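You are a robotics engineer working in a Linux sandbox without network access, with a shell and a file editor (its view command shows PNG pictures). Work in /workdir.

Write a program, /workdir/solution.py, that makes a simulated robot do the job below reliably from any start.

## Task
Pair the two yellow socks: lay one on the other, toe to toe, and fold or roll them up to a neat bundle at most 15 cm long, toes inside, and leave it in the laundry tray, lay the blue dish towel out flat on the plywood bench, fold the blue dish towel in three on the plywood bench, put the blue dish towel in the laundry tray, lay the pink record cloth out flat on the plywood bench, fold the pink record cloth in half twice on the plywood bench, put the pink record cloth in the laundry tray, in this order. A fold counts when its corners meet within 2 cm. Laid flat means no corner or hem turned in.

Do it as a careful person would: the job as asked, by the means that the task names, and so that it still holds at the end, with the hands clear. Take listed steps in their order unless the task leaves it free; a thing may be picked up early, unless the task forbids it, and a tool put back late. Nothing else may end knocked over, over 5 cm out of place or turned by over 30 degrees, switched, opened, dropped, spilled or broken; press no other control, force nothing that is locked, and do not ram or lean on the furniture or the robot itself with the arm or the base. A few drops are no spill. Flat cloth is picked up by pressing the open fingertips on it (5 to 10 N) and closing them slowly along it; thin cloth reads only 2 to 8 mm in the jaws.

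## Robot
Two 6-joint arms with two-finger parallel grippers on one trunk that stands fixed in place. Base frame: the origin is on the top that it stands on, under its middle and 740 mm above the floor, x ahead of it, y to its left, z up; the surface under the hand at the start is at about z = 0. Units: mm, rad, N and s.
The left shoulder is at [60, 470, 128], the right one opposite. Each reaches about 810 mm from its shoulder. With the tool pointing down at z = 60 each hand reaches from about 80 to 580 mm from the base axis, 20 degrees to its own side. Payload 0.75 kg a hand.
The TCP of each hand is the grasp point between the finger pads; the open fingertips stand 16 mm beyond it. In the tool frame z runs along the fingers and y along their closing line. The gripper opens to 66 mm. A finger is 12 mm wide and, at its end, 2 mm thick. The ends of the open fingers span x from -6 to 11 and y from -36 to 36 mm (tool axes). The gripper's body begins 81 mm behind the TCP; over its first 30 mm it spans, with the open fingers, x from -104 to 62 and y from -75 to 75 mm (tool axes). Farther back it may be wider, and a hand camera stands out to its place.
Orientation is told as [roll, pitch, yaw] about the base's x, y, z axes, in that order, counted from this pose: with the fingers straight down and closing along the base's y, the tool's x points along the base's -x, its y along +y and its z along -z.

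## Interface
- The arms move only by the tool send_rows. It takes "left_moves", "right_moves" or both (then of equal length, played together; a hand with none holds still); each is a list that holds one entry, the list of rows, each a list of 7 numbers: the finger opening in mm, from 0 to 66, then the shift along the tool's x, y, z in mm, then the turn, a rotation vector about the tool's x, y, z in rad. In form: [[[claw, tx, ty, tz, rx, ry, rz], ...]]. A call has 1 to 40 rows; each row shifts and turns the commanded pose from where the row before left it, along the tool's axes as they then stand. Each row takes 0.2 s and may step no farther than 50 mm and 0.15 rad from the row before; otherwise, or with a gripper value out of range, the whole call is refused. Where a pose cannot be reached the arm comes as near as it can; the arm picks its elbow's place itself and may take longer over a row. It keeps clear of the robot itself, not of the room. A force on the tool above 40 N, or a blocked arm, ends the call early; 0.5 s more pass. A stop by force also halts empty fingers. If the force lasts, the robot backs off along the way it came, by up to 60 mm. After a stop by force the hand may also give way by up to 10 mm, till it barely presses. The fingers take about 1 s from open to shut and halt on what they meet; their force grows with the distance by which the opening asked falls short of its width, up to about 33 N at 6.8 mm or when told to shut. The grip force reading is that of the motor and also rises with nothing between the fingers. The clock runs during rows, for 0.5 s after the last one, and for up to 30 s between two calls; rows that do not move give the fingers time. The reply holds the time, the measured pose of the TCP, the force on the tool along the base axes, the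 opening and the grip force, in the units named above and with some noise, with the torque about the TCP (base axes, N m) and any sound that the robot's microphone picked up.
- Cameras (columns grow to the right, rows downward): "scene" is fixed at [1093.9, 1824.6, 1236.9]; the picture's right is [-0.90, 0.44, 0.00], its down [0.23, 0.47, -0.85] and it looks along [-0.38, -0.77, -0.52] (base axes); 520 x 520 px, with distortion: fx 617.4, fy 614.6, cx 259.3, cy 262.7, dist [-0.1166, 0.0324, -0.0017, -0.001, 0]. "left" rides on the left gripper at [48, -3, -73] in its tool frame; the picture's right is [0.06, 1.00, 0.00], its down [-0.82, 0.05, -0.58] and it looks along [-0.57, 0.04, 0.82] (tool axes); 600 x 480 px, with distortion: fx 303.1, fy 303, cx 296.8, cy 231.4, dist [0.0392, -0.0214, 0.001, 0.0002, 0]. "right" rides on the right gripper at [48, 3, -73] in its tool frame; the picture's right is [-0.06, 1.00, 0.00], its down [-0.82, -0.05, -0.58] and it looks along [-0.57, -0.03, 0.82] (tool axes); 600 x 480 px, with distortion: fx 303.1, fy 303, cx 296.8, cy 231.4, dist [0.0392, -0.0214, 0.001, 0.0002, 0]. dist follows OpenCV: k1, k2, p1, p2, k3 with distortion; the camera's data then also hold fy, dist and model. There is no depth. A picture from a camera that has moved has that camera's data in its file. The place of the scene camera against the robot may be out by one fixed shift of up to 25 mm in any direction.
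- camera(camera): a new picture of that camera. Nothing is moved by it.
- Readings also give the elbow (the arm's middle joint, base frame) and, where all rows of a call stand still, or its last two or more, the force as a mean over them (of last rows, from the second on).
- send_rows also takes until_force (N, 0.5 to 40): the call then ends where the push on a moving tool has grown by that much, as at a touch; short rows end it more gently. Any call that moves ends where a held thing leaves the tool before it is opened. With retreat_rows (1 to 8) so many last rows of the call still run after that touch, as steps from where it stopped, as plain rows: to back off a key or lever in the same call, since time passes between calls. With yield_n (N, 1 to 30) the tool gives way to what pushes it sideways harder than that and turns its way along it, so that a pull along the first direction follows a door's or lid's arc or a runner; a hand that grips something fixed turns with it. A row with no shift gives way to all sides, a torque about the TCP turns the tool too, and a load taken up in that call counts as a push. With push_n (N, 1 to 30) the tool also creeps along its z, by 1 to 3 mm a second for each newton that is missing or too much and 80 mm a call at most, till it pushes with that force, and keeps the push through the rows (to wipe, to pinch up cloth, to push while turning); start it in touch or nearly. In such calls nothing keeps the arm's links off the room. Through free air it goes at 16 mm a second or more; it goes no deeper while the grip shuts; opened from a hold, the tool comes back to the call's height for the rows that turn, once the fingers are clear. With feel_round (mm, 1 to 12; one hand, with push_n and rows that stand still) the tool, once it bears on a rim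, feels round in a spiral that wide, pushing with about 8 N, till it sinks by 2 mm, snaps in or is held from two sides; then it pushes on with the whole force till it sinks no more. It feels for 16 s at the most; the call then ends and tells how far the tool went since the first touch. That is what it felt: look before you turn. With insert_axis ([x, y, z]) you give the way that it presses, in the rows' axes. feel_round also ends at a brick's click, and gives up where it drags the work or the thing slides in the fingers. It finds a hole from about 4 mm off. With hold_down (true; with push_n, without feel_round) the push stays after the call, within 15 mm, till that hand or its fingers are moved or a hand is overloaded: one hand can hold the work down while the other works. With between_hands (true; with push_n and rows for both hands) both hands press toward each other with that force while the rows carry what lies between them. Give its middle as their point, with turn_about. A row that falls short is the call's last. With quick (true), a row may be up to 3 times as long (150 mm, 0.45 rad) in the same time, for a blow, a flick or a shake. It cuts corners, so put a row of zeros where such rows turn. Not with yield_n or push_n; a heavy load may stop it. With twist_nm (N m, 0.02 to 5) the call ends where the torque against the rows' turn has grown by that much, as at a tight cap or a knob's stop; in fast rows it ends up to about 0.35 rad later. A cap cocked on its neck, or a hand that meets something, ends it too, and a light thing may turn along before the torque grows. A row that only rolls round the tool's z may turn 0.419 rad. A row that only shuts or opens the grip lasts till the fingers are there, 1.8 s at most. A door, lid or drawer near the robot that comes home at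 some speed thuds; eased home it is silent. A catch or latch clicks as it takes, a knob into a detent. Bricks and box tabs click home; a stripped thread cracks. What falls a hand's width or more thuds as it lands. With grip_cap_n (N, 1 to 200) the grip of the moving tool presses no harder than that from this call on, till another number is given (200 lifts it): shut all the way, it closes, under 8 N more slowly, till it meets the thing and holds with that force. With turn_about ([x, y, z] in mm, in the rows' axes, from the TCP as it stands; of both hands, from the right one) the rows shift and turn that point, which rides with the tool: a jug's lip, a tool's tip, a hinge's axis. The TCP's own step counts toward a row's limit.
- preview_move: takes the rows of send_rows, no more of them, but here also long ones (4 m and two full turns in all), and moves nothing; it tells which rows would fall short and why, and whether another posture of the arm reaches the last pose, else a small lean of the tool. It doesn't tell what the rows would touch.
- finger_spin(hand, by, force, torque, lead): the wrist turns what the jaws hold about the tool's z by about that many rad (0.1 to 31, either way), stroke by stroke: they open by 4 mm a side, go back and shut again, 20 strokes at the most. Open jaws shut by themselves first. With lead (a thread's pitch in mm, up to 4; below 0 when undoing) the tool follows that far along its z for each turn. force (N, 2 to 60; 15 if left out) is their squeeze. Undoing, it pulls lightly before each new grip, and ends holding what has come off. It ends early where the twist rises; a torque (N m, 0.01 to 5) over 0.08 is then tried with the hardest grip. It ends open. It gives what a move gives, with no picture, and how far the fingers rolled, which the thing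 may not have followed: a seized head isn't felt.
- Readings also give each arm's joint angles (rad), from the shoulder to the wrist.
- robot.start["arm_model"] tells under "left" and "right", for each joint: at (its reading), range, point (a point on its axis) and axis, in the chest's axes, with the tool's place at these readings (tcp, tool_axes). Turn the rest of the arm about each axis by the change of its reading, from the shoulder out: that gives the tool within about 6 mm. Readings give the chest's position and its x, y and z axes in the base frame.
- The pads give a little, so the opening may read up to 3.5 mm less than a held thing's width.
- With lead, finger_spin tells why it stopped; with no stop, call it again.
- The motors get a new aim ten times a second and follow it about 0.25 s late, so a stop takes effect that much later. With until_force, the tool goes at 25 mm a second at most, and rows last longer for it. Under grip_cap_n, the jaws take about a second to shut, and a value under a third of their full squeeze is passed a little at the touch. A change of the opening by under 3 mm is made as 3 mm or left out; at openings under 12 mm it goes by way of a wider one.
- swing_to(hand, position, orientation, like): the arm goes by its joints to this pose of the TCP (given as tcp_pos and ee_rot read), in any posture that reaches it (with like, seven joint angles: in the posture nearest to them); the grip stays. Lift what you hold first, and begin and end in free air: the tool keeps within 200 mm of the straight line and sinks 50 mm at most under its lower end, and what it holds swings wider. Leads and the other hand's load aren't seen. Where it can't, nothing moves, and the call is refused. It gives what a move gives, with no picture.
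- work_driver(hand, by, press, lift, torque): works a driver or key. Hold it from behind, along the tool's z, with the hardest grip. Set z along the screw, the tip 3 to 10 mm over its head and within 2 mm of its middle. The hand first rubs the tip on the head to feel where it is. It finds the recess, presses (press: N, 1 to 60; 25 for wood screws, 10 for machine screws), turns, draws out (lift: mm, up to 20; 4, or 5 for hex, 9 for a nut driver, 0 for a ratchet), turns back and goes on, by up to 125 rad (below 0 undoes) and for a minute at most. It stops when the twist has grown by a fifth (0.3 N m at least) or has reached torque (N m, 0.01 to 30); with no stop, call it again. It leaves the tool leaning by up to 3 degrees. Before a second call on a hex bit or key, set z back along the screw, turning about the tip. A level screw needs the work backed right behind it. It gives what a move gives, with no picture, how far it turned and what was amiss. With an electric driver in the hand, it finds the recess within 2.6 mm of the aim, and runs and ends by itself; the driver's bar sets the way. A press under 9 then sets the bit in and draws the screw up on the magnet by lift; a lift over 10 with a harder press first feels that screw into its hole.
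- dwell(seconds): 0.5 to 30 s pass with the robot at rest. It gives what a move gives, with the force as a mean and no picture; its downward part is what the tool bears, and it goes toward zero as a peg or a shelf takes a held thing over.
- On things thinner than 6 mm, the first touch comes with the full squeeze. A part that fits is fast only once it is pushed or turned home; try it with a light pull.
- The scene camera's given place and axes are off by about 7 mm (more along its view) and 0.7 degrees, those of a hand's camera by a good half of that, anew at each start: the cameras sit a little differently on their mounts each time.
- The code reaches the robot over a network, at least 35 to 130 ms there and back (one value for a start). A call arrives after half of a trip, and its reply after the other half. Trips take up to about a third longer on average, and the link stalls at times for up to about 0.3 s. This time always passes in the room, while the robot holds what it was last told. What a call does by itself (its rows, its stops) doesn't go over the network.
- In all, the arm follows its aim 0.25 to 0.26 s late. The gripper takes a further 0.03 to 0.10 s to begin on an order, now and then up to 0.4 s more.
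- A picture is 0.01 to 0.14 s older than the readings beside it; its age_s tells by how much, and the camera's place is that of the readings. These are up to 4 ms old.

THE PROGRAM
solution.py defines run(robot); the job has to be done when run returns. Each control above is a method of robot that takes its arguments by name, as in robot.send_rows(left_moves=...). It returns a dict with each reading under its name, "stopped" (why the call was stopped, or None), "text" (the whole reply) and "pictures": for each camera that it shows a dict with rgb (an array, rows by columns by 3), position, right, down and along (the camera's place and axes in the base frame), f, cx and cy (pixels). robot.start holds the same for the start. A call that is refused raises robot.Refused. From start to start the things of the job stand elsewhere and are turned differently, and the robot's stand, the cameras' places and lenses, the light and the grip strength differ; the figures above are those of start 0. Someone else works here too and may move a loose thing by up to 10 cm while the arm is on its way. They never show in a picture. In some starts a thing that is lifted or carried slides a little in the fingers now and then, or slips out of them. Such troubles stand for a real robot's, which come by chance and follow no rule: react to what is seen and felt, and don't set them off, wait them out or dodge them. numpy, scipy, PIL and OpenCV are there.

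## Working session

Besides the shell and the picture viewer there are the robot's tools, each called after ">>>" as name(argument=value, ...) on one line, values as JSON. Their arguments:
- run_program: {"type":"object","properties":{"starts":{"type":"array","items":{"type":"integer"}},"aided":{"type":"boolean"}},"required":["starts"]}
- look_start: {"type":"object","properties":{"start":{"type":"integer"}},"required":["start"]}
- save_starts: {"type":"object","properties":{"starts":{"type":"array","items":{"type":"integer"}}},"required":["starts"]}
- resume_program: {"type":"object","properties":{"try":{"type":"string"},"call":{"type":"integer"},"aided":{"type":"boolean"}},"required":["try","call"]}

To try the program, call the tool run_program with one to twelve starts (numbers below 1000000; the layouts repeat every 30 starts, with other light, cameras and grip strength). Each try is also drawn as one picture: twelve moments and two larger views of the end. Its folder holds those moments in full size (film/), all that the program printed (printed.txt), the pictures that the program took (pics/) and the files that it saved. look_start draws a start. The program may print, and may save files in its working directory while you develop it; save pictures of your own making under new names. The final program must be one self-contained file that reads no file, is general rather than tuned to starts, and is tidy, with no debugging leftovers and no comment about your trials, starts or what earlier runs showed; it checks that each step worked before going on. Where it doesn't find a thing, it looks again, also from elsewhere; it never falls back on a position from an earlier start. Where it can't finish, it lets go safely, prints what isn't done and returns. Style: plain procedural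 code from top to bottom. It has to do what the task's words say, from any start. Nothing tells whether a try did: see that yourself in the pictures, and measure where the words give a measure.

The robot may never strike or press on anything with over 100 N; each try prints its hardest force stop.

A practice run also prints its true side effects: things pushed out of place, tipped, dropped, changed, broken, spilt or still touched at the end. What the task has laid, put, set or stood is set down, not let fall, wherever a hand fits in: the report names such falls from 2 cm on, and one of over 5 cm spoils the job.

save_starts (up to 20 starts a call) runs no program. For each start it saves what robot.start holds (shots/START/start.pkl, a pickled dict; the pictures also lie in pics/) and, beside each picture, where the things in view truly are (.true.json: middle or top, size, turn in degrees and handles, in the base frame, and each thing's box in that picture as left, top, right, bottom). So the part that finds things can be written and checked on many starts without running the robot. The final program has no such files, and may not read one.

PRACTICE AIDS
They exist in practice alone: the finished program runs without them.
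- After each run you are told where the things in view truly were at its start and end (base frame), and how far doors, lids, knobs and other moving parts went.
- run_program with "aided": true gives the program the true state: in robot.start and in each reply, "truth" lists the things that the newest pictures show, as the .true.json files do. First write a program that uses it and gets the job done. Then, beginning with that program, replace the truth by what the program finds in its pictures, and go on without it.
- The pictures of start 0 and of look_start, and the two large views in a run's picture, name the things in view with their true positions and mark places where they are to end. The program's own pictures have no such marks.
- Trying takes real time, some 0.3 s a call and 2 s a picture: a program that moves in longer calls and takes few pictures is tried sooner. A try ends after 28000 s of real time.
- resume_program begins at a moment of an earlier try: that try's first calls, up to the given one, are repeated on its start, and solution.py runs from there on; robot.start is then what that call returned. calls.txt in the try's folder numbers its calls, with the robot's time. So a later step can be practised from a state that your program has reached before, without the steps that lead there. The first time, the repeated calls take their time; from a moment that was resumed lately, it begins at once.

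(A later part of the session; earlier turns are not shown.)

```bash
cd /workdir/dev; cat b_cam.py d_see.py
```

```text
# ---------------------------------------------------------------- the hand cameras

FINGER_CORNERS = np.array([[8.1, -33.5, 16], [8.1, 33.5, 16]])
FINGER_OUTLINES = [[[0, 212], [200, 150], [212, 210], [100, 480], [0, 480]],
                   [[600, 212], [380, 150], [368, 210], [465, 480], [600, 480]]]


def snap(hand):
    """A picture from a hand, with the joint angles and the camera's mount."""
    data = S['robot'].camera(camera=hand)
    trace_snap(hand, data)  #DEV
    data = data['pictures'][hand]
    tcp, axes = read_pose(hand)
    q = inverse(hand, tcp, axes)
    return dict(hand=hand, rgb=np.array(data['rgb']), q=joint_readings(hand) if q is None else q,
                lens=np.array([[data['f'], 0, data['cx']], [0, data['fy'], data['cy']], [0, 0, 1]]),
                dist=np.array(data['dist'], float), seat=axes.T @ (vec(*data['position']) - tcp),
                facing=axes.T @ np.array([data['right'], data['down'], data['along']], float).T)


def camera_pose(pic, error=None):
    """True place and axes of a picture's camera. The error: six joint offsets, mount shift, mount turn."""
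    error = S['error'][pic['hand']] if error is None else error
    tcp, axes = forward(pic['hand'], pic['q'] + error[:6])
    return tcp + axes @ (pic['seat'] + error[6:9]), axes @ rot_vec(error[9:]) @ pic['facing']


def rays(pic, pixels):
    flat = cv2.undistortPoints(np.asarray(pixels, float).reshape(-1, 1, 2), pic['lens'], pic['dist'])[:, 0]
    flat = np.c_[flat, np.ones(len(flat))]
    return flat / np.linalg.norm(flat, axis=1)[:, None]


def project(pic, points):
    """Pixels of points in the base frame; far outside the picture for points that are not in view."""
    place, axes = camera_pose(pic)
    local = (np.asarray(points, np.float32) - place.astype(np.float32)) @ axes.astype(np.float32)
    depth = np.maximum(local[..., 2], 1)
    x, y = local[..., 0] / depth, local[..., 1] / depth
    k1, k2, p1, p2, k3 = (float(v) for v in pic['dist'])
    r = np.minimum(x * x + y * y, 2.5)
    gain = 1 + r * (k1 + r * (k2 + r * k3))
    u = (x * gain + 2 * p1 * x * y + p2 * (r + 2 * x * x)) * float(pic['lens'][0, 0]) + float(pic['lens'][0, 2])
    v = (y * gain + 2 * p2 * x * y + p1 * (r + 2 * y * y)) * float(pic['lens'][1, 1]) + float(pic['lens'][1, 2])
    return np.where(r < 2.5, u, -99).astype(np.float32), np.where(r < 2.5, v, -99).astype(np.float32)


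def find_fingers(pics):
    """The corners of the open fingertips, and the pixels that the fingers leave free."""
    grey = np.sort([cv2.GaussianBlur(cv2.cvtColor(p['rgb'], cv2.COLOR_RGB2GRAY), (0, 0), 0.7) for p in pics], 0)[-2]
    free = np.full(grey.shape, 255, np.uint8)
    corners = []
    for sign, left, outline in ((1, 140, FINGER_OUTLINES[0]), (-1, 350, FINGER_OUTLINES[1])):
        window = grey[140:240, left:left + 100]
        y, x = np.nonzero(window < cv2.threshold(window, 0, 255, cv2.THRESH_OTSU)[0])
        best = np.argsort(sign * x - 1.5 * y)[-3:]
        corners.append([x[best].mean() + left, y[best].mean() + 140])
        cv2.fillPoly(free, [np.array(outline)], 0)
    return np.array(corners), free


def matched_rays(pics):
    """Pairs of rays to the same feature, for every two pictures."""
    sift = cv2.SIFT_create(1000, contrastThreshold=0.02)
    found = []
    for pic in pics:
        grey = (255 * (cv2.cvtColor(pic['rgb'], cv2.COLOR_RGB2GRAY) / 255) ** 0.6).astype(np.uint8)
        keys, marks = sift.detectAndCompute(cv2.GaussianBlur(grey, (0, 0), 0.6), S['free'][pic['hand']])
        found.append((rays(pic, [k.pt for k in keys]), np.sqrt(marks / marks.sum(1)[:, None])) if len(keys) > 9 else None)
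    pairs = []
    for i, a in enumerate(found):
        for j, b in enumerate(found[:i]):
            if a is None or b is None:
                continue
            likeness = a[1] @ b[1].T
            best = likeness.argmax(1)
            top = 1 - np.partition(likeness, -2, axis=1)[:, -2:]
            good = np.nonzero((top[:, 1] < 0.6 * top[:, 0]) & (likeness.argmax(0)[best] == np.arange(len(best))))[0]
            if len(good) >= 5:
                good = good[::1 + len(good) // 50]
                pairs.append((i, j, a[0][good], b[0][best[good]]))
    return pairs


def calibrate(pics):
    """Finds the joint offsets and camera mounts under which the pictures agree with each other."""
    corners = {}
    S['free'] = {}
    for hand in HANDS:
        corners[hand], S['free'][hand] = find_fingers([p for p in pics if p['hand'] == hand])
    pairs = matched_rays(pics)
    spread = np.r_[np.tile([0.03, 0.005, 0.005, 0.04, 0.035, 0.05] + [4] * 3 + [0.005] * 3, 2), [0.0015] * 6 * len(pics)]
    x = np.zeros(len(spread))
    for sweep in range(12):
        scale = max(0.7, 12 * 0.65 ** sweep)
        normal, slope = np.diag(1 / spread ** 2), x / spread ** 2
        cameras, chains = [], []
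        for i, pic in enumerate(pics):
            first, own = 12 * HANDS.index(pic['hand']), slice(24 + 6 * i, 30 + 6 * i)
            error = x[first:first + 12] + np.r_[x[own], np.zeros(6)]
            place, axes = camera_pose(pic, error)
            chain = np.zeros((6, len(x)))
            for k, nudge in enumerate(np.eye(12) * 1e-5):
                moved, tilted = camera_pose(pic, error + nudge)
                chain[:, first + k] = np.r_[moved - place, (tilted @ axes.T)[[2, 0, 1], [1, 2, 0]]] / 1e-5
            chain[:, own] = chain[:, first:first + 6]
            cameras.append((place, axes))
            chains.append(chain)
        for i, j, a, b in pairs:
            a, b, base = a @ cameras[i][1].T, b @ cameras[j][1].T, cameras[j][0] - cameras[i][0]
            way = unit(base)
            na, nb = np.cross(way, a), np.cross(b, way)
            size = np.sqrt((na * na + nb * nb).sum(1) + 1e-9)[:, None] / pics[i]['lens'][0, 0]
            skew = np.cross(a, b) / size
            miss = skew @ way
            shift = (skew - miss[:, None] * way) / norm(base)
            part = np.c_[-shift, np.cross(a, nb) / size, shift, np.cross(b, na) / size]
            weight = 1 / (scale * (1 + (miss / scale) ** 2)) ** 2
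            chain = np.vstack([chains[i], chains[j]])
            normal += chain.T @ (part.T @ (part * weight[:, None])) @ chain
            slope += chain.T @ (part.T @ (weight * miss))
        for n, hand in enumerate(HANDS):
            pic, mount = next(p for p in pics if p['hand'] == hand), slice(12 * n + 6, 12 * n + 12)
            miss = finger_miss(pic, corners[hand], x[mount])
            part = np.array([finger_miss(pic, corners[hand], x[mount] + d) - miss for d in np.eye(6) * 1e-5]).T / 1e-5
            normal[mount, mount] += part.T @ part
            slope[mount] += part.T @ miss
        x -= np.linalg.solve(normal, slope)
    for n, hand in enumerate(HANDS):
        S['error'][hand] = x[12 * n:12 * n + 12]
        S['aim'][hand] = where(hand)


def finger_miss(pic, corners, mount):
    seen = rays(pic, corners)
    due = (FINGER_CORNERS - pic['seat'] - mount[:3]) @ rot_vec(mount[3:]) @ pic['facing']
    return (due[:, :2] / due[:, 2:] - seen[:, :2] / seen[:, 2:]).ravel() * 200


# ---------------------------------------------------------------- seeing things on the bench

CELL = 2.0
ORIGIN = vec(-40, -600)
GRID = np.stack(np.meshgrid(np.arange(410) * CELL + ORIGIN[0], np.arange(650) * CELL + ORIGIN[1], indexing='ij'), -1)


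def cell_of(xy):
    index = np.round((np.asarray(xy)[..., :2] - ORIGIN) / CELL).astype(int)
    return np.clip(index[..., 0], 0, GRID.shape[0] - 1), np.clip(index[..., 1], 0, GRID.shape[1] - 1)


def warped(pic, height):
    """A picture as seen from above on a level plane, and how well each cell is seen."""
    u, v = project(pic, np.dstack([GRID, np.full(GRID.shape[:2], height)]))
    rgb = cv2.remap(cv2.GaussianBlur(pic['rgb'].astype(np.float32), (0, 0), 0.7), u, v, cv2.INTER_LINEAR) + 2
    room = cv2.distanceTransform(np.pad(S['free'][pic['hand']][1:-1, 1:-1], 1), cv2.DIST_L2, 3)
    place = camera_pose(pic)[0]
    far = ((GRID - place[:2]) ** 2).sum(-1) + (place[2] - height) ** 2
    return rgb, np.minimum(cv2.remap(room, u, v, cv2.INTER_LINEAR) / 25, 1) ** 2 * (300 * place[2] / far) ** 4


def learn_bench(pics):
    """Notes the tint of the bench in each camera, against which all colours are judged, and how far it reaches."""
    S['wood'] = {}
    middle = (np.abs(GRID - [350, -50]) < [200, 280]).all(-1)
    for hand in HANDS:
        views = [warped(p, 0) for p in pics if p['hand'] == hand]
        rgb = np.concatenate([view[middle & (weight > 0)] for view, weight in views])
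        S['wood'][hand] = np.median(np.log(rgb[:, ::2] / rgb[:, 1:2]), 0)
    wood = ndimage.binary_opening(top_view(pics, 'wood', 0.0)[0], iterations=5)
    hull = cv2.convexHull(np.argwhere(wood)[:, ::-1].astype(np.int32))
    S['bench'] = cv2.fillConvexPoly(np.zeros(wood.shape, np.uint8), hull, 1) > 0
    for hand in HANDS:
        S['bench'] &= np.linalg.norm(GRID - S['shoulder'][hand][:2], axis=-1) > 130


def likeness(rgb, hand, colour):
    """Above zero where the colour is seen."""
    red, blue = np.moveaxis(np.log(rgb[..., ::2] / rgb[..., 1:2]) - S['wood'][hand], -1, 0)
    if colour == 'yellow':
        score = np.minimum(-blue - 0.23, 0.45 - np.abs(red - 0.1))
    elif colour == 'blue':
        score = np.minimum(-red - 0.15, blue - 0.39)
    elif colour == 'pink':
        score = np.minimum(red + 0.6 * blue - 0.28, np.minimum(red, blue - 0.05))
    elif colour == 'wood':
        score = np.minimum(0.12 - np.abs(red), 0.14 - np.abs(blue))
    else:
        score = np.minimum(np.minimum(0.17 - np.abs(blue - 0.31), 0.16 - np.abs(red + 0.16)), rgb[..., 1] / 80 - 1)
    return np.clip(score, -0.15, 0.15)


def top_view(pics, colour, height):
    """Where on the bench the pictures show a colour, and where they show anything."""
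    total, sure = np.zeros((2, *GRID.shape[:2]))
    for pic in pics:
        rgb, weight = warped(pic, height)
        seen = weight > 0
        score, bright = likeness(rgb[seen], pic['hand'], colour), rgb[seen].max(-1)
        weight = weight[seen] * ((bright > 62) | ((bright > 28) & (score > 0.1)))
        total[seen] += weight * score
        sure[seen] += weight
    known = sure > 1e-5
    score = cv2.GaussianBlur(np.where(known, total / (sure + 1e-12), -0.05), (0, 0), 0.8)
    return ndimage.binary_opening(score > 0), known


def shape_of(mask, known):
    """The outline of a patch, counterclockwise with a point every 2 mm, and which of it is truly seen."""
    line = max(cv2.findContours(mask.astype(np.uint8), cv2.RETR_EXTERNAL, cv2.CHAIN_APPROX_NONE)[0], key=len)[:, 0, ::-1]
    line = ndimage.gaussian_filter1d(line * CELL + ORIGIN, 1.0, axis=0, mode='wrap')
    if cross(line, np.roll(line, -1, 0)).sum() < 0:
        line = line[::-1]
    closed = np.vstack([line, line[:1]])
    run = np.r_[0, np.cumsum(np.linalg.norm(np.diff(closed, axis=0), axis=1))]
    line = np.stack([np.interp(np.arange(0, run[-1], 2.0), run, closed[:, k]) for k in (0, 1)], 1)
    hidden = ndimage.binary_dilation(ndimage.binary_opening(~known & ~mask, iterations=2), iterations=4)
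    return dict(mask=mask, known=known, line=line, seen=~hidden[cell_of(line)],
                area=mask.sum() * CELL ** 2, centre=GRID[mask].mean(0))


def patches(pics, colour, height):
    """The patches of a colour on the bench, the largest first."""
    mask, known = top_view(pics, colour, height)
    mask = ndimage.binary_fill_holes(mask)
    labels, count = ndimage.label(mask)
    sizes = np.bincount(labels.ravel(), minlength=count + 1)[1:] * CELL ** 2
    shapes = [shape_of(labels == k + 1, known) for k in np.argsort(-sizes) if sizes[k] > 3000]
    return [dict(s, colour=colour, height=height, all=mask, window=40) for s in shapes if S['bench'][cell_of(s['centre'])]]


def line_through(points):
    """The middle and direction (first point toward last) of a line fit, and the largest miss."""
    middle = points.mean(0)
    way = np.linalg.svd(points - middle, full_matrices=False)[2][0]
    way = way * np.sign(way @ (points[-1] - points[0]))
    return middle, way, float(np.abs(cross(points - middle, way)).max())


def corners_of(shape):
    """The points where an outline turns sharply; the lower its flaw, the more one is like a cloth's corner."""
    line, count = shape['line'], len(shape['line'])
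    before, after = line - np.roll(line, 12, 0), np.roll(line, -12, 0) - line
    turn = np.arctan2(cross(before, after), (before * after).sum(1))
    found = []
    for i in np.nonzero((turn > 0.7) & (turn == ndimage.maximum_filter1d(turn, 25, mode='wrap')))[0]:
        (a, back, rough_a), (b, ahead, rough_b) = (line_through(line[(i + s * np.arange(4, 21)) % count]) for s in (-1, 1))
        angle = np.arctan2(cross(ahead, back), ahead @ back) % (2 * np.pi)
        meet = a + back * cross(b - a, ahead) / cross(back, ahead) if 0.3 < angle < 2.8 else line[i]
        blunt = np.linalg.norm(line - meet, axis=1).min()
        found.append(dict(at=meet if blunt < 7 else line[i], index=i, hems=(ahead, back), inward=unit(ahead + back), angle=angle,
                          flaw=abs(angle - np.pi / 2) / 0.25 + max(blunt - 3, 0) / 3 + (rough_a + rough_b) / 4))
    return found


def axis_of(shape, way):
    """Of the four directions along the smallest rectangle round an outline, the nearest to `way`."""
    slant = np.radians(cv2.minAreaRect(shape['line'].astype(np.float32))[2])
    return heading(angle_of(way) + wrap(4 * (slant - angle_of(way))) / 4)


def box_of(shape, way):
    """A four-sided fit to an outline: box[i, j] is the corner at end i along `way` and on side j across it."""
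    line, ahead = shape['line'], axis_of(shape, way)
    local = line @ np.c_[ahead, across(ahead)]
    low, high = local.min(0), local.max(0)
    local = (2 * local - low - high) / (high - low)
    sides = {}
    for axis in (0, 1):
        for end in (0, 1):
            on_side = (np.abs(local[:, 1 - axis]) < 0.72) & (local[:, axis] * (2 * end - 1) > 0)
            fit = cv2.fitLine(line[on_side].astype(np.float32), cv2.DIST_L1, 0, 0.01, 0.01).ravel().astype(float)
            sides[axis, end] = fit[2:], fit[:2]
    box = np.zeros((2, 2, 2))
    for i, j in np.ndindex(2, 2):
        (a, u), (b, v) = sides[0, i], sides[1, j]
        box[i, j] = a + u * cross(b - a, v) / cross(u, v)
    return box


def boxed(shape, box):
    """A patch whose outline is taken to be just its box."""
    corners = box.reshape(4, 2)[[0, 2, 3, 1]]
    inside = np.all([cross(b - a, GRID - a) > 0 for a, b in zip(corners, np.roll(corners, -1, 0))], 0)
    return dict(shape, all=inside, window=85)


def dent(shape, at):
    """How far a patch falls short of a place."""
    return 0.0 if shape['mask'][cell_of(at)] else np.linalg.norm(shape['line'] - at, axis=1).min()


def sides_of(box):
    """The two lengths and the two widths of a box."""
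    return np.linalg.norm(box[1] - box[0], axis=1), np.linalg.norm(box[:, 1] - box[:, 0], axis=1)


def size_of(shape):
    """The width and the length of the smallest rectangle round an outline."""
    return np.sort(cv2.minAreaRect(shape['line'].astype(np.float32))[1])


def drift(shape, pic, at):
    """How far a picture shows the outline near a place from where it was; None if it is not there any more."""
    mask, known = top_view([pic], shape['colour'], shape['height'])
    mask = ndimage.binary_fill_holes(mask)
    i, j = cell_of(at)
    new, old = (np.pad((2.0 * m - 1) * k, size)[i:i + 2 * size + 1, j:j + 2 * size + 1].astype(np.float32)
                for m, k, size in ((mask, known, shape['window']), (shape['all'], 1, shape['window'] + 13)))
    shifts = np.stack(np.mgrid[13:-14:-1, 13:-14:-1], -1) * CELL
    fit = cv2.matchTemplate(old, new, cv2.TM_CCORR) / max(np.abs(new).sum(), 1) - 1e-4 * (shifts ** 2).sum(-1)
    best = shifts[np.unravel_index(fit.argmax(), fit.shape)]
    log('    drift', pic['hand'], best, round(float(fit.max()), 2))  #DEV
    return best if fit.max() > 0.75 and norm(best) < 22 else None


# ---------------------------------------------------------------- the tray

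TRAY_SIZE, TRAY_FLOOR, TRAY_RIM = vec(350, 320), 4.0, 35.0


def beyond_rim(points, tray):
    """How far places lie outside a tray's rim; below zero inside it."""
    return (np.abs((points - tray['centre']) @ np.c_[tray['out'], tray['side']]) - TRAY_SIZE / 2).max(-1)


def fit_tray(pics):
    """Where an outline of the tray's size best parts white from wood; None if it fits nowhere.

    Of the tray's axes, `out` runs away from the robot and `side` to its left.
    """
    white = top_view(pics, 'white', TRAY_RIM)[0].astype(np.float32) - top_view(pics, 'wood', TRAY_RIM)[0]
    around = np.stack(np.mgrid[-125:126, -125:126], -1) * CELL
    best, most = None, 0.45
    for yaw in np.radians(np.arange(-30, 31)):
        tray = dict(centre=vec(0, 0), out=heading(yaw), side=across(heading(yaw)))
        gap = beyond_rim(around, tray)
        ring = -np.sign(gap) * np.maximum(22 - np.abs(gap), 0)
        fit = cv2.filter2D(white, -1, (ring / np.abs(ring).sum()).astype(np.float32), borderType=cv2.BORDER_CONSTANT)
        if fit.max() > most:
            best, most = dict(tray, centre=GRID[np.unravel_index(fit.argmax(), fit.shape)]), fit.max()
    log('RES tray', best and (best['centre'], np.degrees(angle_of(best['out'])).round()), round(float(most), 2), truth('laundry')['centre'], truth('laundry')['yaw'])  #DEV
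    return best


def in_tray(out, side):
    return S['tray']['centre'] + out * S['tray']['out'] + side * S['tray']['side']


def tray_edge():
    """How far to the left the bench is free of the tray."""
    return min(in_tray(end * TRAY_SIZE[0] / 2, -TRAY_SIZE[1] / 2)[1] for end in (-1, 1))
```

```bash
cd /workdir/dev; cat c_hand.py
```

```text
# ---------------------------------------------------------------- going places and looking

SURVEY = [(0.15, -0.15, 1.45, 0, 1.85, 0.15), (0.2, -0.5, 2.0, 0, 1.2, -0.3), (0.7, 0.1, 1.5, 0, 1.55, 0.6),
          (0.5, 0.1, 0.9, 0, 2.1, -0.8), (0.85, 0.15, 0.65, 0, 2.05, 0), (0.6, 0.35, 0.9, 0, 1.9, 0.9),
          (0.6, 0.12, 0.92, 0.7, 1.87, 0.98)]
FAST, REACH = 480, 715


def other(hand):
    return HANDS[1 - HANDS.index(hand)]


def posture(hand, q):
    """The pose for joint angles of the right arm, mirrored for the left."""
    return pose_of(hand, *forward(hand, np.array(q) * ([-1, 1, 1, -1, 1, -1] if hand == 'left' else 1)))


def rest(hand):
    return pose((270, SIDE[hand] * 440), 260, -SIDE[hand] * 0.3)


def travel(goals, opening=OPEN):
    """Takes empty hands up and over to their poses, another hand out of the way; returns whether they got there."""
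    goals = dict(goals)
    for hand in HANDS:
        if hand not in goals and norm(S['aim'][hand][:2] - goals[other(hand)][:2]) < 420:
            goals[hand] = rest(hand)
    for attempt in range(4):
        up = {h: raised(S['aim'][h], 110) for h in goals if S['aim'][h][2] < 100 and norm((S['aim'][h] - goals[h])[:2]) > 60}
        legs = [{**up, 'speed': 350}] if up else []
        if attempt > 1:
            legs.append({h: rest(h) for h in HANDS})
        if move(*legs, {**goals, 'grip': dict.fromkeys(goals, opening), 'speed': FAST}, {'rows': 1}):
            return True
    log('RES travel failed', goals)  #DEV
    return False


def look(goals):
    travel(goals)
    pics = [snap(h) for h in goals]
    keep('look', pics)  #DEV
    return pics


def survey():
    """Pictures of the whole bench, from poses that differ enough to calibrate on."""
    pics = []
    for q in SURVEY:
        travel({h: posture(h, q) for h in HANDS})
        pics += [snap(h) for h in HANDS]
    return pics


def overview(y=0.0):
    """Pictures of a strip of the bench, 40 cm wide and from front to back."""
    return look({h: pose((370, y + SIDE[h] * 215), 340, -SIDE[h] * np.pi / 2, (0.08, -SIDE[h] * 0.17)) for h in HANDS})


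def look_at(xy):
    """A picture of a place from above, by the nearer hand."""
    hand = min(HANDS, key=lambda h: distance(h, xy))
    out = bearing(hand, xy)
    xy = S['shoulder'][hand][:2] + np.clip(distance(hand, xy), 260, 800) * heading(out)
    for lean in np.arange(0, 1.3, 0.05):
        goal = pose(xy - (35 + 320 * np.sin(lean)) * heading(out), 320 * np.cos(lean), out, lean * heading(out))
        goal[0] = max(goal[0], 170)
        if motor_angles(hand, goal) is not None:
            break
    return look({hand: goal})


def find(colour, pics, height=2.0, most=1):
    """The largest patches of a colour; takes more pictures till they are found and seen all round."""
    for attempt in range(6):
        found = patches(pics, colour, height)[:most]
        if not found or found[0]['area'] < 6000:
            pics = survey()
            continue
        hidden = [(s['line'][~s['seen']], s['centre']) for s in found if (~s['seen']).sum() > 8]
        if not hidden or attempt > 3:
            keep('find', pics)  #DEV
            return found
        points, centre = hidden[0]
        first = points[np.random.default_rng(attempt).integers(len(points))]
        place = points[np.linalg.norm(points - first, axis=1) < 120].mean(0)
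        pics = pics + look_at(place + 40 * unit(place - centre))
    raise GiveUp('nothing %s is to be seen' % colour)


def tray_pictures():
    """Pictures of both halves of the tray."""
    centre = in_tray(-50, 0)
    return [look({'left': pose(centre + vec(0, 55 * way), 360, way * np.pi / 2, (0.12, 0))})[0] for way in (1, -1)]


def find_tray(pics):
    for attempt in range(3):
        tray = fit_tray(pics)
        if tray:
            S['tray'] = tray
            return
        pics = survey()
    raise GiveUp('the laundry tray is not to be seen')


# ---------------------------------------------------------------- where and how to stand on a cloth

# A grip is the place where one fingertip stands on the cloth, and the way from the cloth's edge to that place.
DEPTH, INSET, PIN, RIM_GAP = 35.0, 16.0, 26.0, 24.0


def stance(hand, xy, yaw, lean=(0, 0), facing=0.0):
    """A pose on the bench, in reach, with the closing line level and as nearly square to `yaw` as can be.

    Of the two ways round it takes the one nearer to `facing`, and of `lean` the part that keeps the line level.
    """
    out = bearing(hand, xy)
    xy = S['shoulder'][hand][:2] + np.clip(distance(hand, xy), 150, REACH) * heading(out)
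    spare = 18 * heading(out)
    for share in np.linspace(1, 0, 11):
        ahead = out + share * wrap(2 * (yaw - out)) / 2
        way, behind = heading(ahead), out + wrap(ahead + np.pi - out)
        turn = behind if np.cos(ahead - facing) < 0 and abs(behind - out) < 2.6 else ahead
        found = within_reach(hand, pose(xy + spare, 0, turn, way * (way @ lean)), way, 1 - 0.25 * share - way @ lean)
        if found is not None:
            break
    else:
        found = pose(xy + spare, 0, out)
    return raised(shifted(found, -spare), TRAY_FLOOR * (beyond_rim(xy, S['tray']) < 0))


def lean_for(gap):
    """How far two hands lean toward each other, so that their bodies stay clear at this distance."""
    return float(np.clip(0.18 + (215 - gap) / 190, 0.18, 0.7))


def stances(grips, turns=None):
    """The poses for grips, such that the hands can go on to turn by so much."""
    poses = {}
    for hand, (at, inward) in grips.items():
        span = grips.get(other(hand), grips[hand])[0] - at
        facing = (bearing(hand, at) - SIDE[hand] - turns[hand]) / 2 if turns else S['aim'][hand][3]
        poses[hand] = stance(hand, at, angle_of(inward) + np.pi / 2, lean_for(norm(span)) * unit(span), facing)
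    return poses


def clears_rim(grip, opening=OPEN):
    gaps = beyond_rim(grip[0] - np.outer([0, opening], grip[1]), S['tray'])
    return gaps.min() > RIM_GAP or gaps.max() < -RIM_GAP


def off_rim(grip, opening=OPEN):
    """The grip, moved deeper into the cloth where a finger would meet the tray's rim; None if that is no help."""
    deeper = [(grip[0] + more * grip[1], grip[1]) for more in range(0, 50, 4)]
    return next((g for g in deeper if clears_rim(g, opening)), None)


def effort(hand, grip):
    """How awkward a grip is for a hand: nought in easy reach, infinite out of reach."""
    at, inward = grip
    if distance(hand, at) > REACH or not clears_rim(grip, 56):
        return np.inf
    p = stance(hand, at, angle_of(inward) + np.pi / 2)
    cramped = max(0, 220 - distance(hand, at)) / 30 + max(0, 150 - at[0]) / 15
    return norm(p[4:]) + 5 * abs(heading(p[3]) @ inward) + cramped


def handier(grip):
    return min(HANDS, key=lambda h: (effort(h, grip) + distance(h, grip[0]) / 1000, distance(h, grip[0])))


def moved_to(hand, xy, z, turn=0.0):
    """A hand's present pose, moved to a place and turned as far as its wrist allows."""
    out = bearing(hand, xy)
    return pose(xy, z, out + np.clip(S['aim'][hand][3] + turn - out, -2.7, 2.7))


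# ---------------------------------------------------------------- pinching and stroking

def holds(hand):
    return S['grip'][hand] == 0 and S['last'][hand + '_opening'] > 0.4


def press(targets, above, force=7):
    """Sets the fingertips down on their places with a light force; returns False if they met something higher."""
    move({**{h: raised(p, above + S['floor'][h]) for h, p in targets.items()}, 'speed': 300})
    aims = {h: shifted(p, (p - where(h))[:2] - 3 * heading(bearing(h, p))) for h, p in targets.items()}
    depth = {h: S['floor'][h] - 6 + targets[h][2] for h in targets}
    for attempt in range(6):
        move({**{h: raised(aims[h], depth[h]) for h in targets}, 'speed': 100}, {'rows': 1})
        light = [h for h in targets if S['last'][h + '_contact_force'][2] < force]
        if not light:
            break
        for h in light:
            depth[h] -= 4
    heights = {h: where(h)[2] - p[2] for h, p in targets.items()}
    if max(heights.values()) > 27:
        log('RES high', heights)  #DEV
        return False
    S['floor'].update({h: float(np.clip(z, -10, 8)) for h, z in heights.items()})
    return True


def levelled(hand, p):
    """A pose, tilted along its closing line by what the hand has been found to need for both fingertips to touch."""
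    return tilted(p, S['roll'][hand] * across(heading(p[3])))


def jaw(pin, way, opening, pile):
    """The pose with one fingertip on a pile of this height at `pin`, and the other on the bench behind it."""
    opening = max(opening, 1.7 * pile)
    tilt = np.arcsin(pile / (opening + 1e-9))
    return raised(tilted(shifted(pin, -opening / 2 * np.cos(tilt) * way), tilt * way), pin[2] + pile / 2)


def sweep_up(pins, ways, opening, top, pile, force):
    """Sets one finger of each hand on its pin and sweeps the cloth up against it with the other, along `ways`."""
    starts = {h: jaw(p, ways[h], opening, pile) for h, p in pins.items()}
    above = {h: raised(p, top + 60) for h, p in starts.items()}
    if not (move({**above, 'grip': dict.fromkeys(pins, opening), 'speed': FAST}) and press(starts, top + 16, force)):
        return False
    info = {h: f"err={(where(h) - starts[h])[:2].round(0)} z={where(h)[2]:.0f} F={S['last'][h + '_contact_force'][2]}" for h in pins}  #DEV
    legs = [{**{h: S['aim'][h] - starts[h] + jaw(p, ways[h], width, pile) for h, p in pins.items()}, 'grip': dict.fromkeys(pins, width)}
            for width in np.linspace(opening, 0, 7 + int(pile / 3))[1:]]
    lifted = {h: raised(jaw(shifted(p, 15 * ways[h]), ways[h], 0, pile), p[2] + S['floor'][h] + pile + 30) for h, p in pins.items()}
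    if not move(*legs, {'rows': 2}, {**lifted, 'speed': 70}, {'rows': 1}):
        move({'grip': dict.fromkeys(pins, 0)}, {**lifted, 'speed': 70})
    log('RES pinch', opening, force, pile, {h: info[h] + f" -> {state(h)} lean={pins[h][4:]} roll={S['roll'][h]:.3f}" for h in pins})  #DEV
    return True


def pinch(shape, targets, inward, opening, top, pile):
    """Pinches a thing at the targets. A hand that comes up empty tries again: tilted, harder and a little farther in."""
    closing = {h: across(heading(p[3])) for h, p in targets.items()}
    sense = {h: np.sign(closing[h] @ inward[h]) for h in targets}
    empty = list(targets)
    for tilt, inset, force in ((0.0, 0, 7), (0.04, 6, 10), (-0.035, 10, 10)):
        trials = {}
        for hand in empty:
            p, along = levelled(hand, targets[hand]), heading(targets[hand][3])
            p = shifted(p, inset * along * np.sign(along @ (shape['centre'] - p[:2])))
            trials[hand] = tilted(p, tilt * sense[hand] * closing[hand])
        if not sweep_up(trials, {h: sense[h] * closing[h] for h in empty}, opening, top, pile, force):
            break
        for hand in filter(holds, empty):
            S['roll'][hand] = float(np.clip(S['roll'][hand] + 0.5 * tilt * sense[hand] * (top == 0), -0.05, 0.05))
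        empty = [h for h in targets if not holds(h)]
        if not empty:
            return True
    return False


def sight(shape, poses, grips):
    """By hand, how far a close look along the fingers shows a thing's outline from where it was; None if it has moved."""
    pics = look({h: backed(p, 150) for h, p in poses.items()})
    drifts = {pic['hand']: drift(shape, pic, grips[pic['hand']][0]) for pic in pics}
    S['doubted'] = not S['doubted'] and any(d is None for d in drifts.values())
    if S['doubted']: log('RES doubted')  #DEV
    return None if S['doubted'] else {h: vec(0, 0) if d is None else d for h, d in drifts.items()}


def take(shape, grips, turns, opening=52, top=0, pile=0.0):
    """Looks closely once more and pinches a thing; returns what the look showed if every hand has it, else None.

    `top` is how high it may stand, `pile` how thick its layers are when pressed.
    """
    targets = stances(grips, turns)
    drifts = sight(shape, {h: raised(p, top) for h, p in targets.items()}, grips)
    if drifts:
        targets = {h: shifted(p, drifts[h]) for h, p in targets.items()}
        if pinch(shape, targets, {h: grips[h][1] for h in grips}, opening, top, pile):
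            return drifts
        put_down(grips)
    return None


def tilted(p, by):
    return p + np.r_[0, 0, 0, 0, by]


def stroke(grips, top=0):
    """Pins cloth with one finger and opens the other outward over it, which lays a curled hem or corner down."""
    grips = {h: off_rim(grip) for h, grip in grips.items() if off_rim(grip) and distance(h, grip[0]) < REACH}
    starts = {h: tilted(levelled(h, p), -0.03 * grips[h][1]) for h, p in stances(grips).items()}
    if grips and travel({h: raised(p, top + 60) for h, p in starts.items()}, 4) and press(starts, top + 22):
        ends = {h: raised(shifted(S['aim'][h], -31 * grips[h][1]), S['aim'][h][2] + 1) for h in grips}
        move({**ends, 'grip': dict.fromkeys(grips, OPEN), 'rows': 7}, {'rows': 1},
             {**{h: raised(p, top + 60) for h, p in ends.items()}, 'speed': 150})


# ---------------------------------------------------------------- carrying and letting go

def carry(*legs):
    """Moves with cloth in the hands; returns False as soon as a hand has lost it or cannot go on."""
    hands = [h for h in HANDS if any(h in leg for leg in legs)]
    for attempt in range(4):
        if not all(holds(h) for h in hands):
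            break
        if move(*legs):
            return all(holds(h) for h in hands)
        gaps = [sum(norm(leg[h][:3] - S['aim'][h][:3]) for h in hands if h in leg) or np.inf for leg in legs]
        legs = legs[int(np.argmin(gaps)):]
    log('RES lost', {h: state(h) for h in hands})  #DEV
    return False


def let_go(hands, opening):
    """Opens the fingers and draws them off upward, aslant as far as they are tilted along their closing line."""
    above = {}
    for hand in hands:
        p, closing = S['aim'][hand], across(heading(S['aim'][hand][3]))
        above[hand] = raised(shifted(p, -55 * closing * (closing @ p[4:])), p[2] + 60)
    for attempt in range(3):
        if move({'grip': dict.fromkeys(hands, opening)}, {**above, 'speed': 200}):
            break


def put_down(hands):
    """Lowers whatever the hands still hold where they are, and lets go."""
    low = {h: raised(S['aim'][h], min(S['aim'][h][2], 45)) for h in hands if holds(h)}
    if low:
        move({**low, 'speed': 150})
    let_go(hands, 50)


def set_down(legs, places, opening):
    """Carries cloth along the legs and the last bit down to its places, making up for the sag of the arms, and lets go."""
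    if carry(*legs):
        sag = {h: np.r_[(where(h) - S['aim'][h])[:3], 0, 0, 0] for h in places}
        if carry({**{h: raised(p, p[2] + S['floor'][h]) - sag[h] for h, p in places.items()}, 'speed': 100}):
            log('RES down', {h: (where(h) - p)[:3].round(0) for h, p in places.items()})  #DEV
            if D.get('peek'): peek('down', places)  #DEV
            let_go(places, opening)
            return True
    put_down(places)
    return False


def hoist(goals):
    """The legs that take held cloth to the poses, rising first; two hands keep their distance while they turn."""
    legs = []
    for share, rise in ((0.1, 0.45), (0.35, 0.85), (0.68, 1), (1, 1)):
        leg = {h: S['aim'][h] + vec(share, share, rise, share, share, share) * (p - S['aim'][h]) for h, p in goals.items()}
        if len(leg) == 2:
            before, span, after = ((poses['left'] - poses['right'])[:2] for poses in (S['aim'], leg, goals))
            short = (1 - share) * norm(before) + share * norm(after) - norm(span)
            leg = {h: shifted(p, SIDE[h] * short / 2 * unit(span)) for h, p in leg.items()}
        legs.append({**leg, 'speed': 330})
    return legs


def hand_gap():
    return norm((S['aim']['left'] - S['aim']['right'])[:2])


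def stretch(most):
    """Draws the hands apart till the cloth between them is taut; returns the distance at which it just is."""
    def apart(by):
        return {h: shifted(S['aim'][h], vec(0, SIDE[h] * by / 2)) for h in HANDS}
    gap = hand_gap()
    # The first bit takes up the friction of the joints, which would pass for the pull of the cloth.
    move({**apart(14), 'speed': 40})
    f0 = [S['last'][h + '_contact_force'][1] for h in HANDS]  #DEV
    move(apart(max(most - gap, 20)), until_force=5)
    log('RES stretch', round(gap), round(hand_gap()), f0, [S['last'][h + '_contact_force'][1] for h in HANDS], [state(h) for h in HANDS], str(S['last']['stopped'])[:30])  #DEV
    return max(gap, hand_gap() - 20)


def spread(places, run, hang, opening=26):
    """Lets held cloth hang, then lays it out by sinking along `run` to the places, and lets go."""
    def stage(share, z):
        return {h: raised(shifted(p, (share - 1) * run), p[2] + z) for h, p in places.items()}
    legs = [{'rows': 2}, stage(0.24, 0.93 * hang), stage(0.57, 0.6 * hang),
            stage(1 - 35 / norm(run), min(48, 0.4 * hang)), stage(1 - 10 / norm(run), 18)]
    return set_down(hoist(stage(0, hang + 35)) + legs, places, opening)


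def leaning_back(hand, p, way):
    """A pose with the fingers pointing back against `way` as far as can be, so that a hem let go falls forward."""
    trials = (tilted(p, -lean * way) for lean in np.arange(0.6, 0, -0.05))
    return next((t for t in trials if motor_angles(hand, raised(t, 40)) is not None and motor_angles(hand, t) is not None), p)


def flip(places, opening=26):
    """Folds the held edge over to the places, along a path on which the cloth hangs without pulling."""
    starts = S['aim']
    half = np.mean([norm((places[h] - starts[h])[:2]) for h in places]) / 2
    legs = [{**{h: raised(starts[h] + share * (p - starts[h]), p[2] + 18 + rise * half) for h, p in places.items()}, 'speed': 170}
            for share, rise in ((0.12, 0.25), (0.36, 0.64), (0.5, 0.7), (0.66, 0.58), (0.95, 0.05))]
    return set_down(legs, places, opening)


# ---------------------------------------------------------------- taking hold of a heap or a pile

def tip_grip(shape, tip):
    body = GRID[shape['mask']]
    inward = unit(body[np.linalg.norm(body - tip, axis=1) < 55].mean(0) - tip)
    return tip + (DEPTH + 3) * inward, inward


def middle_grips(shape):
    """Grips round about the middle of a patch."""
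    room = ndimage.distance_transform_edt(shape['mask'])
    middle = GRID[np.unravel_index((room - np.linalg.norm(GRID - shape['centre'], axis=-1) / 20).argmax(), room.shape)]
    return [(middle + 25 * heading(a), heading(a)) for a in np.arange(8) * np.pi / 4]


def best_tip(shape, hands, shun=()):
    """The hand and the grip for the tip that juts out most, and lies far from the places to shun."""
    far = np.linalg.norm(shape['line'] - shape['centre'], axis=1)
    corners, options = corners_of(shape), [(-8, grip) for grip in middle_grips(shape)]
    for i in np.nonzero(far == ndimage.maximum_filter1d(far, 31, mode='wrap'))[0]:
        grip = tip_grip(shape, shape['line'][i])
        flaw = min([c['flaw'] for c in corners if norm(c['at'] - shape['line'][i]) < 15] + [8])
        options.append((far[i] / 30 - flaw / 4 + min([norm(grip[0] - p) for p in shun], default=0) / 60, off_rim(grip) or grip))
    others = ndimage.binary_dilation(shape['all'] & ~shape['mask'], iterations=7)
    options = [(effort(hand, grip) + 4 * rank - gain + 5 * others[cell_of(grip[0] - 58 * grip[1])], hand, grip)
               for gain, grip in options for rank, hand in enumerate(hands)]
    cost, hand, grip = min(options, key=lambda option: option[0])
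    if cost == np.inf:
        raise GiveUp('the %s thing lies out of reach' % shape['colour'])
    return hand, grip


def trail(shape, hand, grip, goal, run, hang):
    """Lifts a thing by one grip and draws it out over the bench, the held tip first."""
    way = unit(run)
    turn = wrap(angle_of(-way) - angle_of(grip[1]))
    log('RES trail', hand, grip, goal)  #DEV
    if not (take(shape, {hand: grip}, {hand: turn}, 58, top=30) and spread({hand: moved_to(hand, goal, 8, turn)}, run, hang, 30)):
        return False
    behind = goal - 15 * way, -way
    stroke({hand if effort(hand, behind) < 1 else handier(behind): behind}, 10)
    return True


def end_grip(shape, way, depth):
    """A grip in the middle of the end from which `way` leads into a folded thing, and the length behind it."""
    inward, body = axis_of(shape, way), GRID[shape['mask']]
    along = body @ inward
    middle = body[along < along.min() + 2 * depth].mean(0)
    along = along[np.abs(cross(body - middle, inward)) < 12]
    return (middle + (along.min() + depth - middle @ inward) * inward, inward), np.ptp(along) - depth


def put_in_tray(shape, inward, out, side, pile):
    """Takes a folded thing by the end from which `inward` leads into it and lays it in the tray; returns it anew."""
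    find_tray(tray_pictures())
    way, thick = -np.sign(inward[1]) * S['tray']['side'], pile > 10
    depth, opening, top = (50, OPEN, 45) if thick else (TUNE['depth'], 58, 15)
    for attempt in range(4):
        grip, behind = end_grip(shape, inward, depth)
        turn = wrap(angle_of(-way) - angle_of(grip[1]))
        if take(shape, {'left': grip}, {'left': turn}, opening, top, pile):
            break
        shape = find(shape['colour'], look_at(shape['centre']), shape['height'])[0]
    else:
        return shape
    peek('scooped', ['left']); note('scooped', shape['colour'].replace('yellow', 'sock'))  #DEV
    goal = in_tray(out, side) + (behind - depth) / 2 * way
    place = leaning_back('left', moved_to('left', goal, TRAY_FLOOR + 10 + pile / 2, turn), way)
    if thick:
        spread({'left': place}, 110 * way, behind + 20, 60)
    else:
        # A folded cloth is drawn over the rim, since its layers would part if it hung.
        rim = in_tray(out, -TRAY_SIZE[1] / 2)
        path = (rim - 60 * way, 85), (rim + 35 * way, 85), (goal - 15 * way, 36)
        set_down([{'left': pose(xy, z, place[3], place[4:]), 'speed': 150} for xy, z in path], {'left': place}, 46)
    peek('released', ['left'])  #DEV
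    pics = tray_pictures()
    find_tray(pics)
    return find(shape['colour'], pics, shape['height'] + TRAY_FLOOR)[0]


def lies_in_tray(shape):
    return beyond_rim(shape['line'], S['tray']).max() < 6
```

```bash
cd /workdir/dev; cat e_cloth.py
```

```text
# ---------------------------------------------------------------- laying a cloth out flat

TOWEL = dict(name='blue dish towel', colour='blue', width=277.0, length=402.0, lane=10.0, place=(-80, -4), layers=3)
RECORD_CLOTH = dict(name='pink record cloth', colour='pink', width=259.0, length=259.0, lane=20.0, place=(85, -62), layers=4)
TRAILS = {'right': (vec(190, 140), vec(0.6, -0.8)), 'left': (vec(450, 200), vec(-0.55, -0.83))}
PARKING = vec(295, -435)
NEARLY_FLAT = 0.85


def share_of(cloth, shape):
    return shape['area'] / (cloth['width'] * cloth['length'])


def hem_grips(shape, box):
    """Grips on the hem at which a box begins, as near to its two corners as the cloth lies under the finger."""
    grips = []
    for j in (0, 1):
        along, inward = unit(box[0, 1 - j] - box[0, j]), unit(box[1, j] - box[0, j])
        places = [box[0, j] + inset * along + DEPTH * inward for inset in INSET + np.arange(0, 61, 5)]
        grips.append((next((at for at in places if shape['mask'][cell_of(at - 10 * along)]), places[-1]), inward))
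    return grips


def corner_grips(shape, corner, inward):
    """Three ways to pinch a corner, each with its cost: square to the hem that is to be held, along its own axis, or along the hem."""
    def square_to(way):
        return corner['at'] + 23 * corner['inward'] + (26 - 10 * corner['inward'] @ way) * way, way
    along = across(inward) * np.sign(across(inward) @ corner['inward'])
    return (0.0, square_to(inward)), (0.6 * abs(corner['inward'] @ inward) + 0.1, tip_grip(shape, corner['at'])), (1.2, square_to(along))


def holds_on(cloth, shape):
    """The ways to hold a cloth in two places, each with its cost: best are two sound corners of a short hem."""
    width, length, line = cloth['width'], cloth['length'], shape['line']
    options = []
    if share_of(cloth, shape) > NEARLY_FLAT:
        for way in (vec(1, 0), vec(0, 1), vec(0, -1), vec(-1, 0)):
            box = box_of(shape, way)
            dents, hem, long = sum(min(dent(shape, at), 30) for at in box[0]), *sides_of(box)[1][[0]], sides_of(box)[1].mean() > width + 50
            options.append((dents / 6 - 6 + 7 * long + min(max((length if long else width) - hem - 8, 0) / 8, 5), hem_grips(shape, box)))
        return options
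    for a, b in permutations([c for c in corners_of(shape) if c['angle'] < 2.15], 2):
        arc = np.roll(line, -a['index'], 0)[:(b['index'] - a['index']) % len(line)]
        span, along = norm(b['at'] - a['at']), unit(b['at'] - a['at'])
        if len(arc) > len(line) / 2 or span < 175:
            continue
        bulge = cross(arc - a['at'], along)
        lines = (0, width), (1, length), (2.5, np.hypot(width, length))
        cost = min([cost + abs(full - span) / 60 for cost, full in lines if span < full + 14], default=9)
        cost += min(bulge.max(), 120) / 40 + max(-bulge.min() - 20, 0) / 10 + sum(max(c['angle'] - 1.75, 0) / 0.2 for c in (a, b))
        for (more_a, grip_a), (more_b, grip_b) in product(*(corner_grips(shape, c, across(along)) for c in (a, b))):
            options.append((cost + more_a + more_b, [grip_a, grip_b]))
    return options


def best_hold(cloth, shape, anew):
    """The most promising two-handed hold, with the turn that brings the hands abreast; None if none is any good.

    If it is to be done `anew`, a hold that turns the cloth is preferred, since the last one did no good.
    """
    best, least = None, 7.0
    for cost, pair in sorted(holds_on(cloth, shape), key=lambda option: option[0]):
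        for left, right in (pair, pair[::-1]):
            span = left[0] - right[0]
            turn = wrap(np.pi / 2 - angle_of(span))
            room = norm(span) - 45 * sum(abs(inward @ unit(span)) for at, inward in pair)
            if cost < least and abs(turn) < 1.85 and room > 140:
                total = cost + 0.4 * abs(turn) + anew * (abs(turn) < 0.6) + effort('left', left) + effort('right', right)
                if total < least:
                    best, least = ({'left': left, 'right': right}, turn), total
    log('RES hold', round(least, 1), best)  #DEV
    return best


def lay(cloth, shape, grips, turn):
    """Lifts a cloth with both hands, pulls it taut and lays it out, held hem first; returns where it was let go.

    A hem is laid down on its other face: so the crease of the pinch curls it up and does not tuck it under.
    """
    def abreast(x, z):
        # A cloth that is held by its long side goes to the right, where both hands will reach its short hem.
        y = min(cloth['lane'] if gap < width + 10 else -100, tray_edge() - 60 - gap / 2)
        return {h: pose((x, y + SIDE[h] * gap / 2), z, yaws[h], (0, -SIDE[h] * lean_for(gap))) for h in HANDS}

    if not take(shape, grips, dict.fromkeys(grips, turn)):
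        return [at for at, inward in grips.values()]
    width, length, gap = cloth['width'], cloth['length'], hand_gap()
    yaws = {h: np.clip(S['aim'][h][3] + turn + SIDE[h], -2.1, 2.1) - SIDE[h] for h in HANDS}
    inward = {h: turned(grips[h][1], turn) for h in HANDS}
    slack = min((full - 2 * INSET - gap for full in (width, length)), key=abs)
    if abs(slack) < 25:
        gap += max(slack, 0) / 2
    elif carry(*hoist(abreast(270, 300))):
        gap = stretch(np.hypot(width, length) - 60)
    hang = (length if gap < width + 10 else width) - DEPTH
    run = min(hang + (35 if abs(gap + 2 * INSET - width) < 20 else 110), 390)
    way = vec(-1 if (inward['left'] + inward['right'])[0] < -0.5 and gap < length else 1, 0)
    places = {h: leaning_back(h, p, way) for h, p in abreast(155 + run if way[0] > 0 else 200, 7).items()}
    log('RES lay', 'away' if way[0] > 0 else 'toward', round(gap), run, [p[4:] for p in places.values()])  #DEV
    if not spread(places, run * way, hang):
        return []
    inward = {h: vec(-way[0] * abs(v[0]), v[1]) for h, v in inward.items()}
    stroke({h: (p[:2] + PIN * inward[h], inward[h]) for h, p in places.items()})
    return [p[:2] for p in places.values()]


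def flaws_of(cloth, shape, slack):
    """Where a cloth that lies nearly flat falls short of its full outline: by how much, and a grip to stroke from."""
    box = box_of(shape, vec(1, 0))
    sizes = np.array(sides_of(box))
    full = vec(cloth['length'], cloth['width'])[::1 if sizes[0].mean() > sizes[1].mean() else -1]
    axes = unit((box[1] - box[0]).sum(0)), unit((box[:, 1] - box[:, 0]).sum(0))
    flaws = []
    for u, v in np.ndindex(5, 5):
        inward = vec((u == 0) - (u == 4), (v == 0) - (v == 4))
        if inward.any():
            along, beside = vec(4 - u, u) / 4, vec(4 - v, v) / 4
            at, way = beside @ (along @ box.swapaxes(0, 1)), unit(inward @ axes)
            short = (np.abs(inward) * (np.maximum(full - 8, sizes.max(1) - 4) - [beside @ sizes[0], along @ sizes[1]])).max()
            flaws.append((max(dent(shape, at) + 1, short), at + max(52, 2 * dent(shape, at) + 18) * way, way))
    worst = []
    for size, at, way in sorted(flaws, key=lambda flaw: -flaw[0]):
        if size > 11 + slack and all(norm(at - grip[0]) > 100 for _, grip in worst):
            worst.append((size, (at, way)))
    log('RES flat?', sizes.round(0).tolist(), round(max(f[0] for f in flaws), 1), [g[1][0].round(0).tolist() for g in worst])  #DEV
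    return worst


def flatten(cloth, shape):
    """Lifts, lays and strokes a cloth again and again, till it lies flat with its length away from the robot.

    Returns it, and whether the hem that was held last is the near one (1) or the far one (-1).
    """
    shun, widest, in_vain, slack, stroked = [], 0.0, 0, 0.0, False
    for attempt in range(32):
        share = share_of(cloth, shape)
        note(f"flatten {attempt} share {share:.2f}", cloth['colour'])  #DEV
        if share > NEARLY_FLAT:
            box, flaws = box_of(shape, vec(1, 0)), flaws_of(cloth, shape, slack)
            handy = (sides_of(box)[0].mean() > cloth['length'] - 50 and unit(box[1, 0] - box[0, 0])[0] > 0.92
                     and abs(shape['centre'][1] - cloth['lane']) < 70 and 125 < box[..., 0].min() and box[..., 0].max() < 630)
            if handy and not flaws:
                return shape, -1 if shun and shun[0][0] > shape['centre'][0] else 1
            if handy and flaws[0][0] < 45 and not stroked:
                for size, grip in flaws[:4]:
                    stroke({handier(grip): grip})
                shape, stroked = find(cloth['colour'], overview(shape['centre'][1]))[0], True
                slack += 3
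                continue
        in_vain, widest = (0 if share > min(widest + 0.04, NEARLY_FLAT) else in_vain + 1), max(widest, share)
        hold = best_hold(cloth, shape, 3 * in_vain * (share < NEARLY_FLAT)) if in_vain < 3 and share > 0.38 else None
        if hold:
            shun = lay(cloth, shape, *hold)
        else:
            hand, grip = best_tip(shape, ('right', 'left'), shun)
            start, way = TRAILS[hand]
            hang = np.hypot(cloth['width'], cloth['length']) - DEPTH - 20
            run = way * min(hang + 110, 540 if hand == 'right' else 420)
            shun, widest = [start + run if trail(shape, hand, grip, start + run, run, hang) else grip[0]], 0.0
        shape, stroked = find(cloth['colour'], overview(cloth['lane'] - 30 if hold else -110))[0], False
    raise GiveUp('the %s does not lie flat' % cloth['name'])


# ---------------------------------------------------------------- folding a cloth and putting it away

def grips_across(box, share, beyond):
    """By hand, grips so far beyond the line that cuts a box at a share of its length: two on a long line, else one."""
    line, inward = (1 - share) * box[0] + share * box[1], unit((box[1] - box[0]).sum(0))
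    line = line[np.argsort(-line[:, 1])] + beyond * inward
    if norm(line[0] - line[1]) < 200:
        return {'left': (line.mean(0), inward)}
    return {h: (at + TUNE['inset'] * unit(line.mean(0) - at), inward) for h, at in zip(HANDS, line)}


def take_crease(shape, way, share):
    """Pinches a ridge up along the line at this share of a cloth's length; returns the grips, or None."""
    box = box_of(shape, way)
    grips = grips_across(box, share, TUNE['ridge'] / 2)
    here = take(boxed(shape, box), grips, dict.fromkeys(grips, 0.0), TUNE['ridge'])
    note(f"fold {way} {box.reshape(4, 2).round(0).tolist()} here {here}", shape['colour']); peek('ridge', grips)  #DEV
    return grips if here else None


def fold_in_three(shape, way):
    """Takes a cloth a third along `way` and lays that crease on the far hem, the first third trailing on top."""
    box = box_of(shape, way)
    ends = grips_across(box, 1.0, 4 - TUNE['ridge'] / 2)
    there = sight(boxed(shape, box), stances(ends, dict.fromkeys(ends, 0.0)), ends)
    if there and take_crease(shape, way, 1 / 3):
        places = {h: pose(at + there[h], 10, S['aim'][h][3], S['aim'][h][4:]) for h, (at, inward) in ends.items()}
        if flip({h: leaning_back(h, p, ends[h][1]) for h, p in places.items()}):
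            snap('left'); note('laid', shape['colour'])  #DEV
            stroke({h: (p[:2] - PIN * ends[h][1], -ends[h][1]) for h, p in places.items()})
    return find(shape['colour'], overview(shape['centre'][1]), 6.0)[0]


def fold_in_half(shape, way, goal):
    """Lifts a cloth by its middle line till both halves hang, and lays them down along `way`, the crease at the goal."""
    grips = take_crease(shape, way, 0.5)
    if grips:
        gap, turn = hand_gap() * (len(grips) == 2), wrap(angle_of(way) - angle_of(grips['left'][1]))
        places = {h: leaning_back(h, pose(goal + vec(0, SIDE[h] * gap / 2), 8, S['aim'][h][3] + turn, S['aim'][h][4:]), way) for h in grips}
        carry(*hoist({h: raised(shifted(p, -200 * way), 160) for h, p in places.items()})); peek('hang', grips); note('hang', shape['colour'])  #DEV
        if spread(places, 200 * way, 115, 30) and gap:
            snap('left'); note('laid', shape['colour'])  #DEV
            stroke({h: (p[:2] - PIN * way, -way) for h, p in places.items()})
    return find(shape['colour'], overview(shape['centre'][1]), 6.0)[0]


def has_size(shape, size):
    """Whether a folded cloth has the size and the square outline that it has when its corners meet."""
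    miss = size_of(shape) - np.sort(size)
    judge(f"size {size_of(shape)} fill {shape['area'] / size_of(shape).prod():.2f}", shape)  #DEV
    return -24 < miss.min() and miss.max() < 28 and shape['area'] > 0.8 * size_of(shape).prod()


def fold_away(cloth, pics):
    """Lays a cloth out flat, folds it and puts it in the tray; begins anew where a step comes out badly."""
    shape = find(cloth['colour'], pics, 8.0)[0]
    for attempt in range(TUNE['tries']):
        shape, held = flatten(cloth, shape)
        if cloth is TOWEL:
            shape, size = fold_in_three(shape, vec(-held, 0)), (137, 280)
        else:
            shape, size = fold_in_half(shape, vec(1, 0), vec(420, 0)), (130, 262)
            if has_size(shape, size):
                shape, size = fold_in_half(shape, vec(0, 1), vec(shape['centre'][0], min(110, tray_edge() - 130))), (132, 132)
        if has_size(shape, size):
            shape = put_in_tray(shape, vec(0, -1), *cloth['place'], 2.0 * cloth['layers'])
            if has_size(shape, size) and lies_in_tray(shape):
                return
    raise GiveUp('the %s does not stay folded' % cloth['name'])


def park(cloth, pics):
    """Moves a heap to the far right, out of the way of the other things."""
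    for attempt in range(4):
        shape = find(cloth['colour'], pics, 12.0)[0]
        if shape['line'][:, 1].max() < -285:
            break
        grip = min(middle_grips(shape), key=lambda g: effort('right', g) + abs(g[1][0]))
        if take(shape, {'right': grip}, {'right': 0.0}, 60, top=50):
            place = moved_to('right', PARKING, 30)
            set_down(hoist({'right': raised(place, 230)}) + [{'right': raised(place, 50)}], {'right': place}, 60)
        pics = look_at(PARKING) + look_at(shape['centre'])
```

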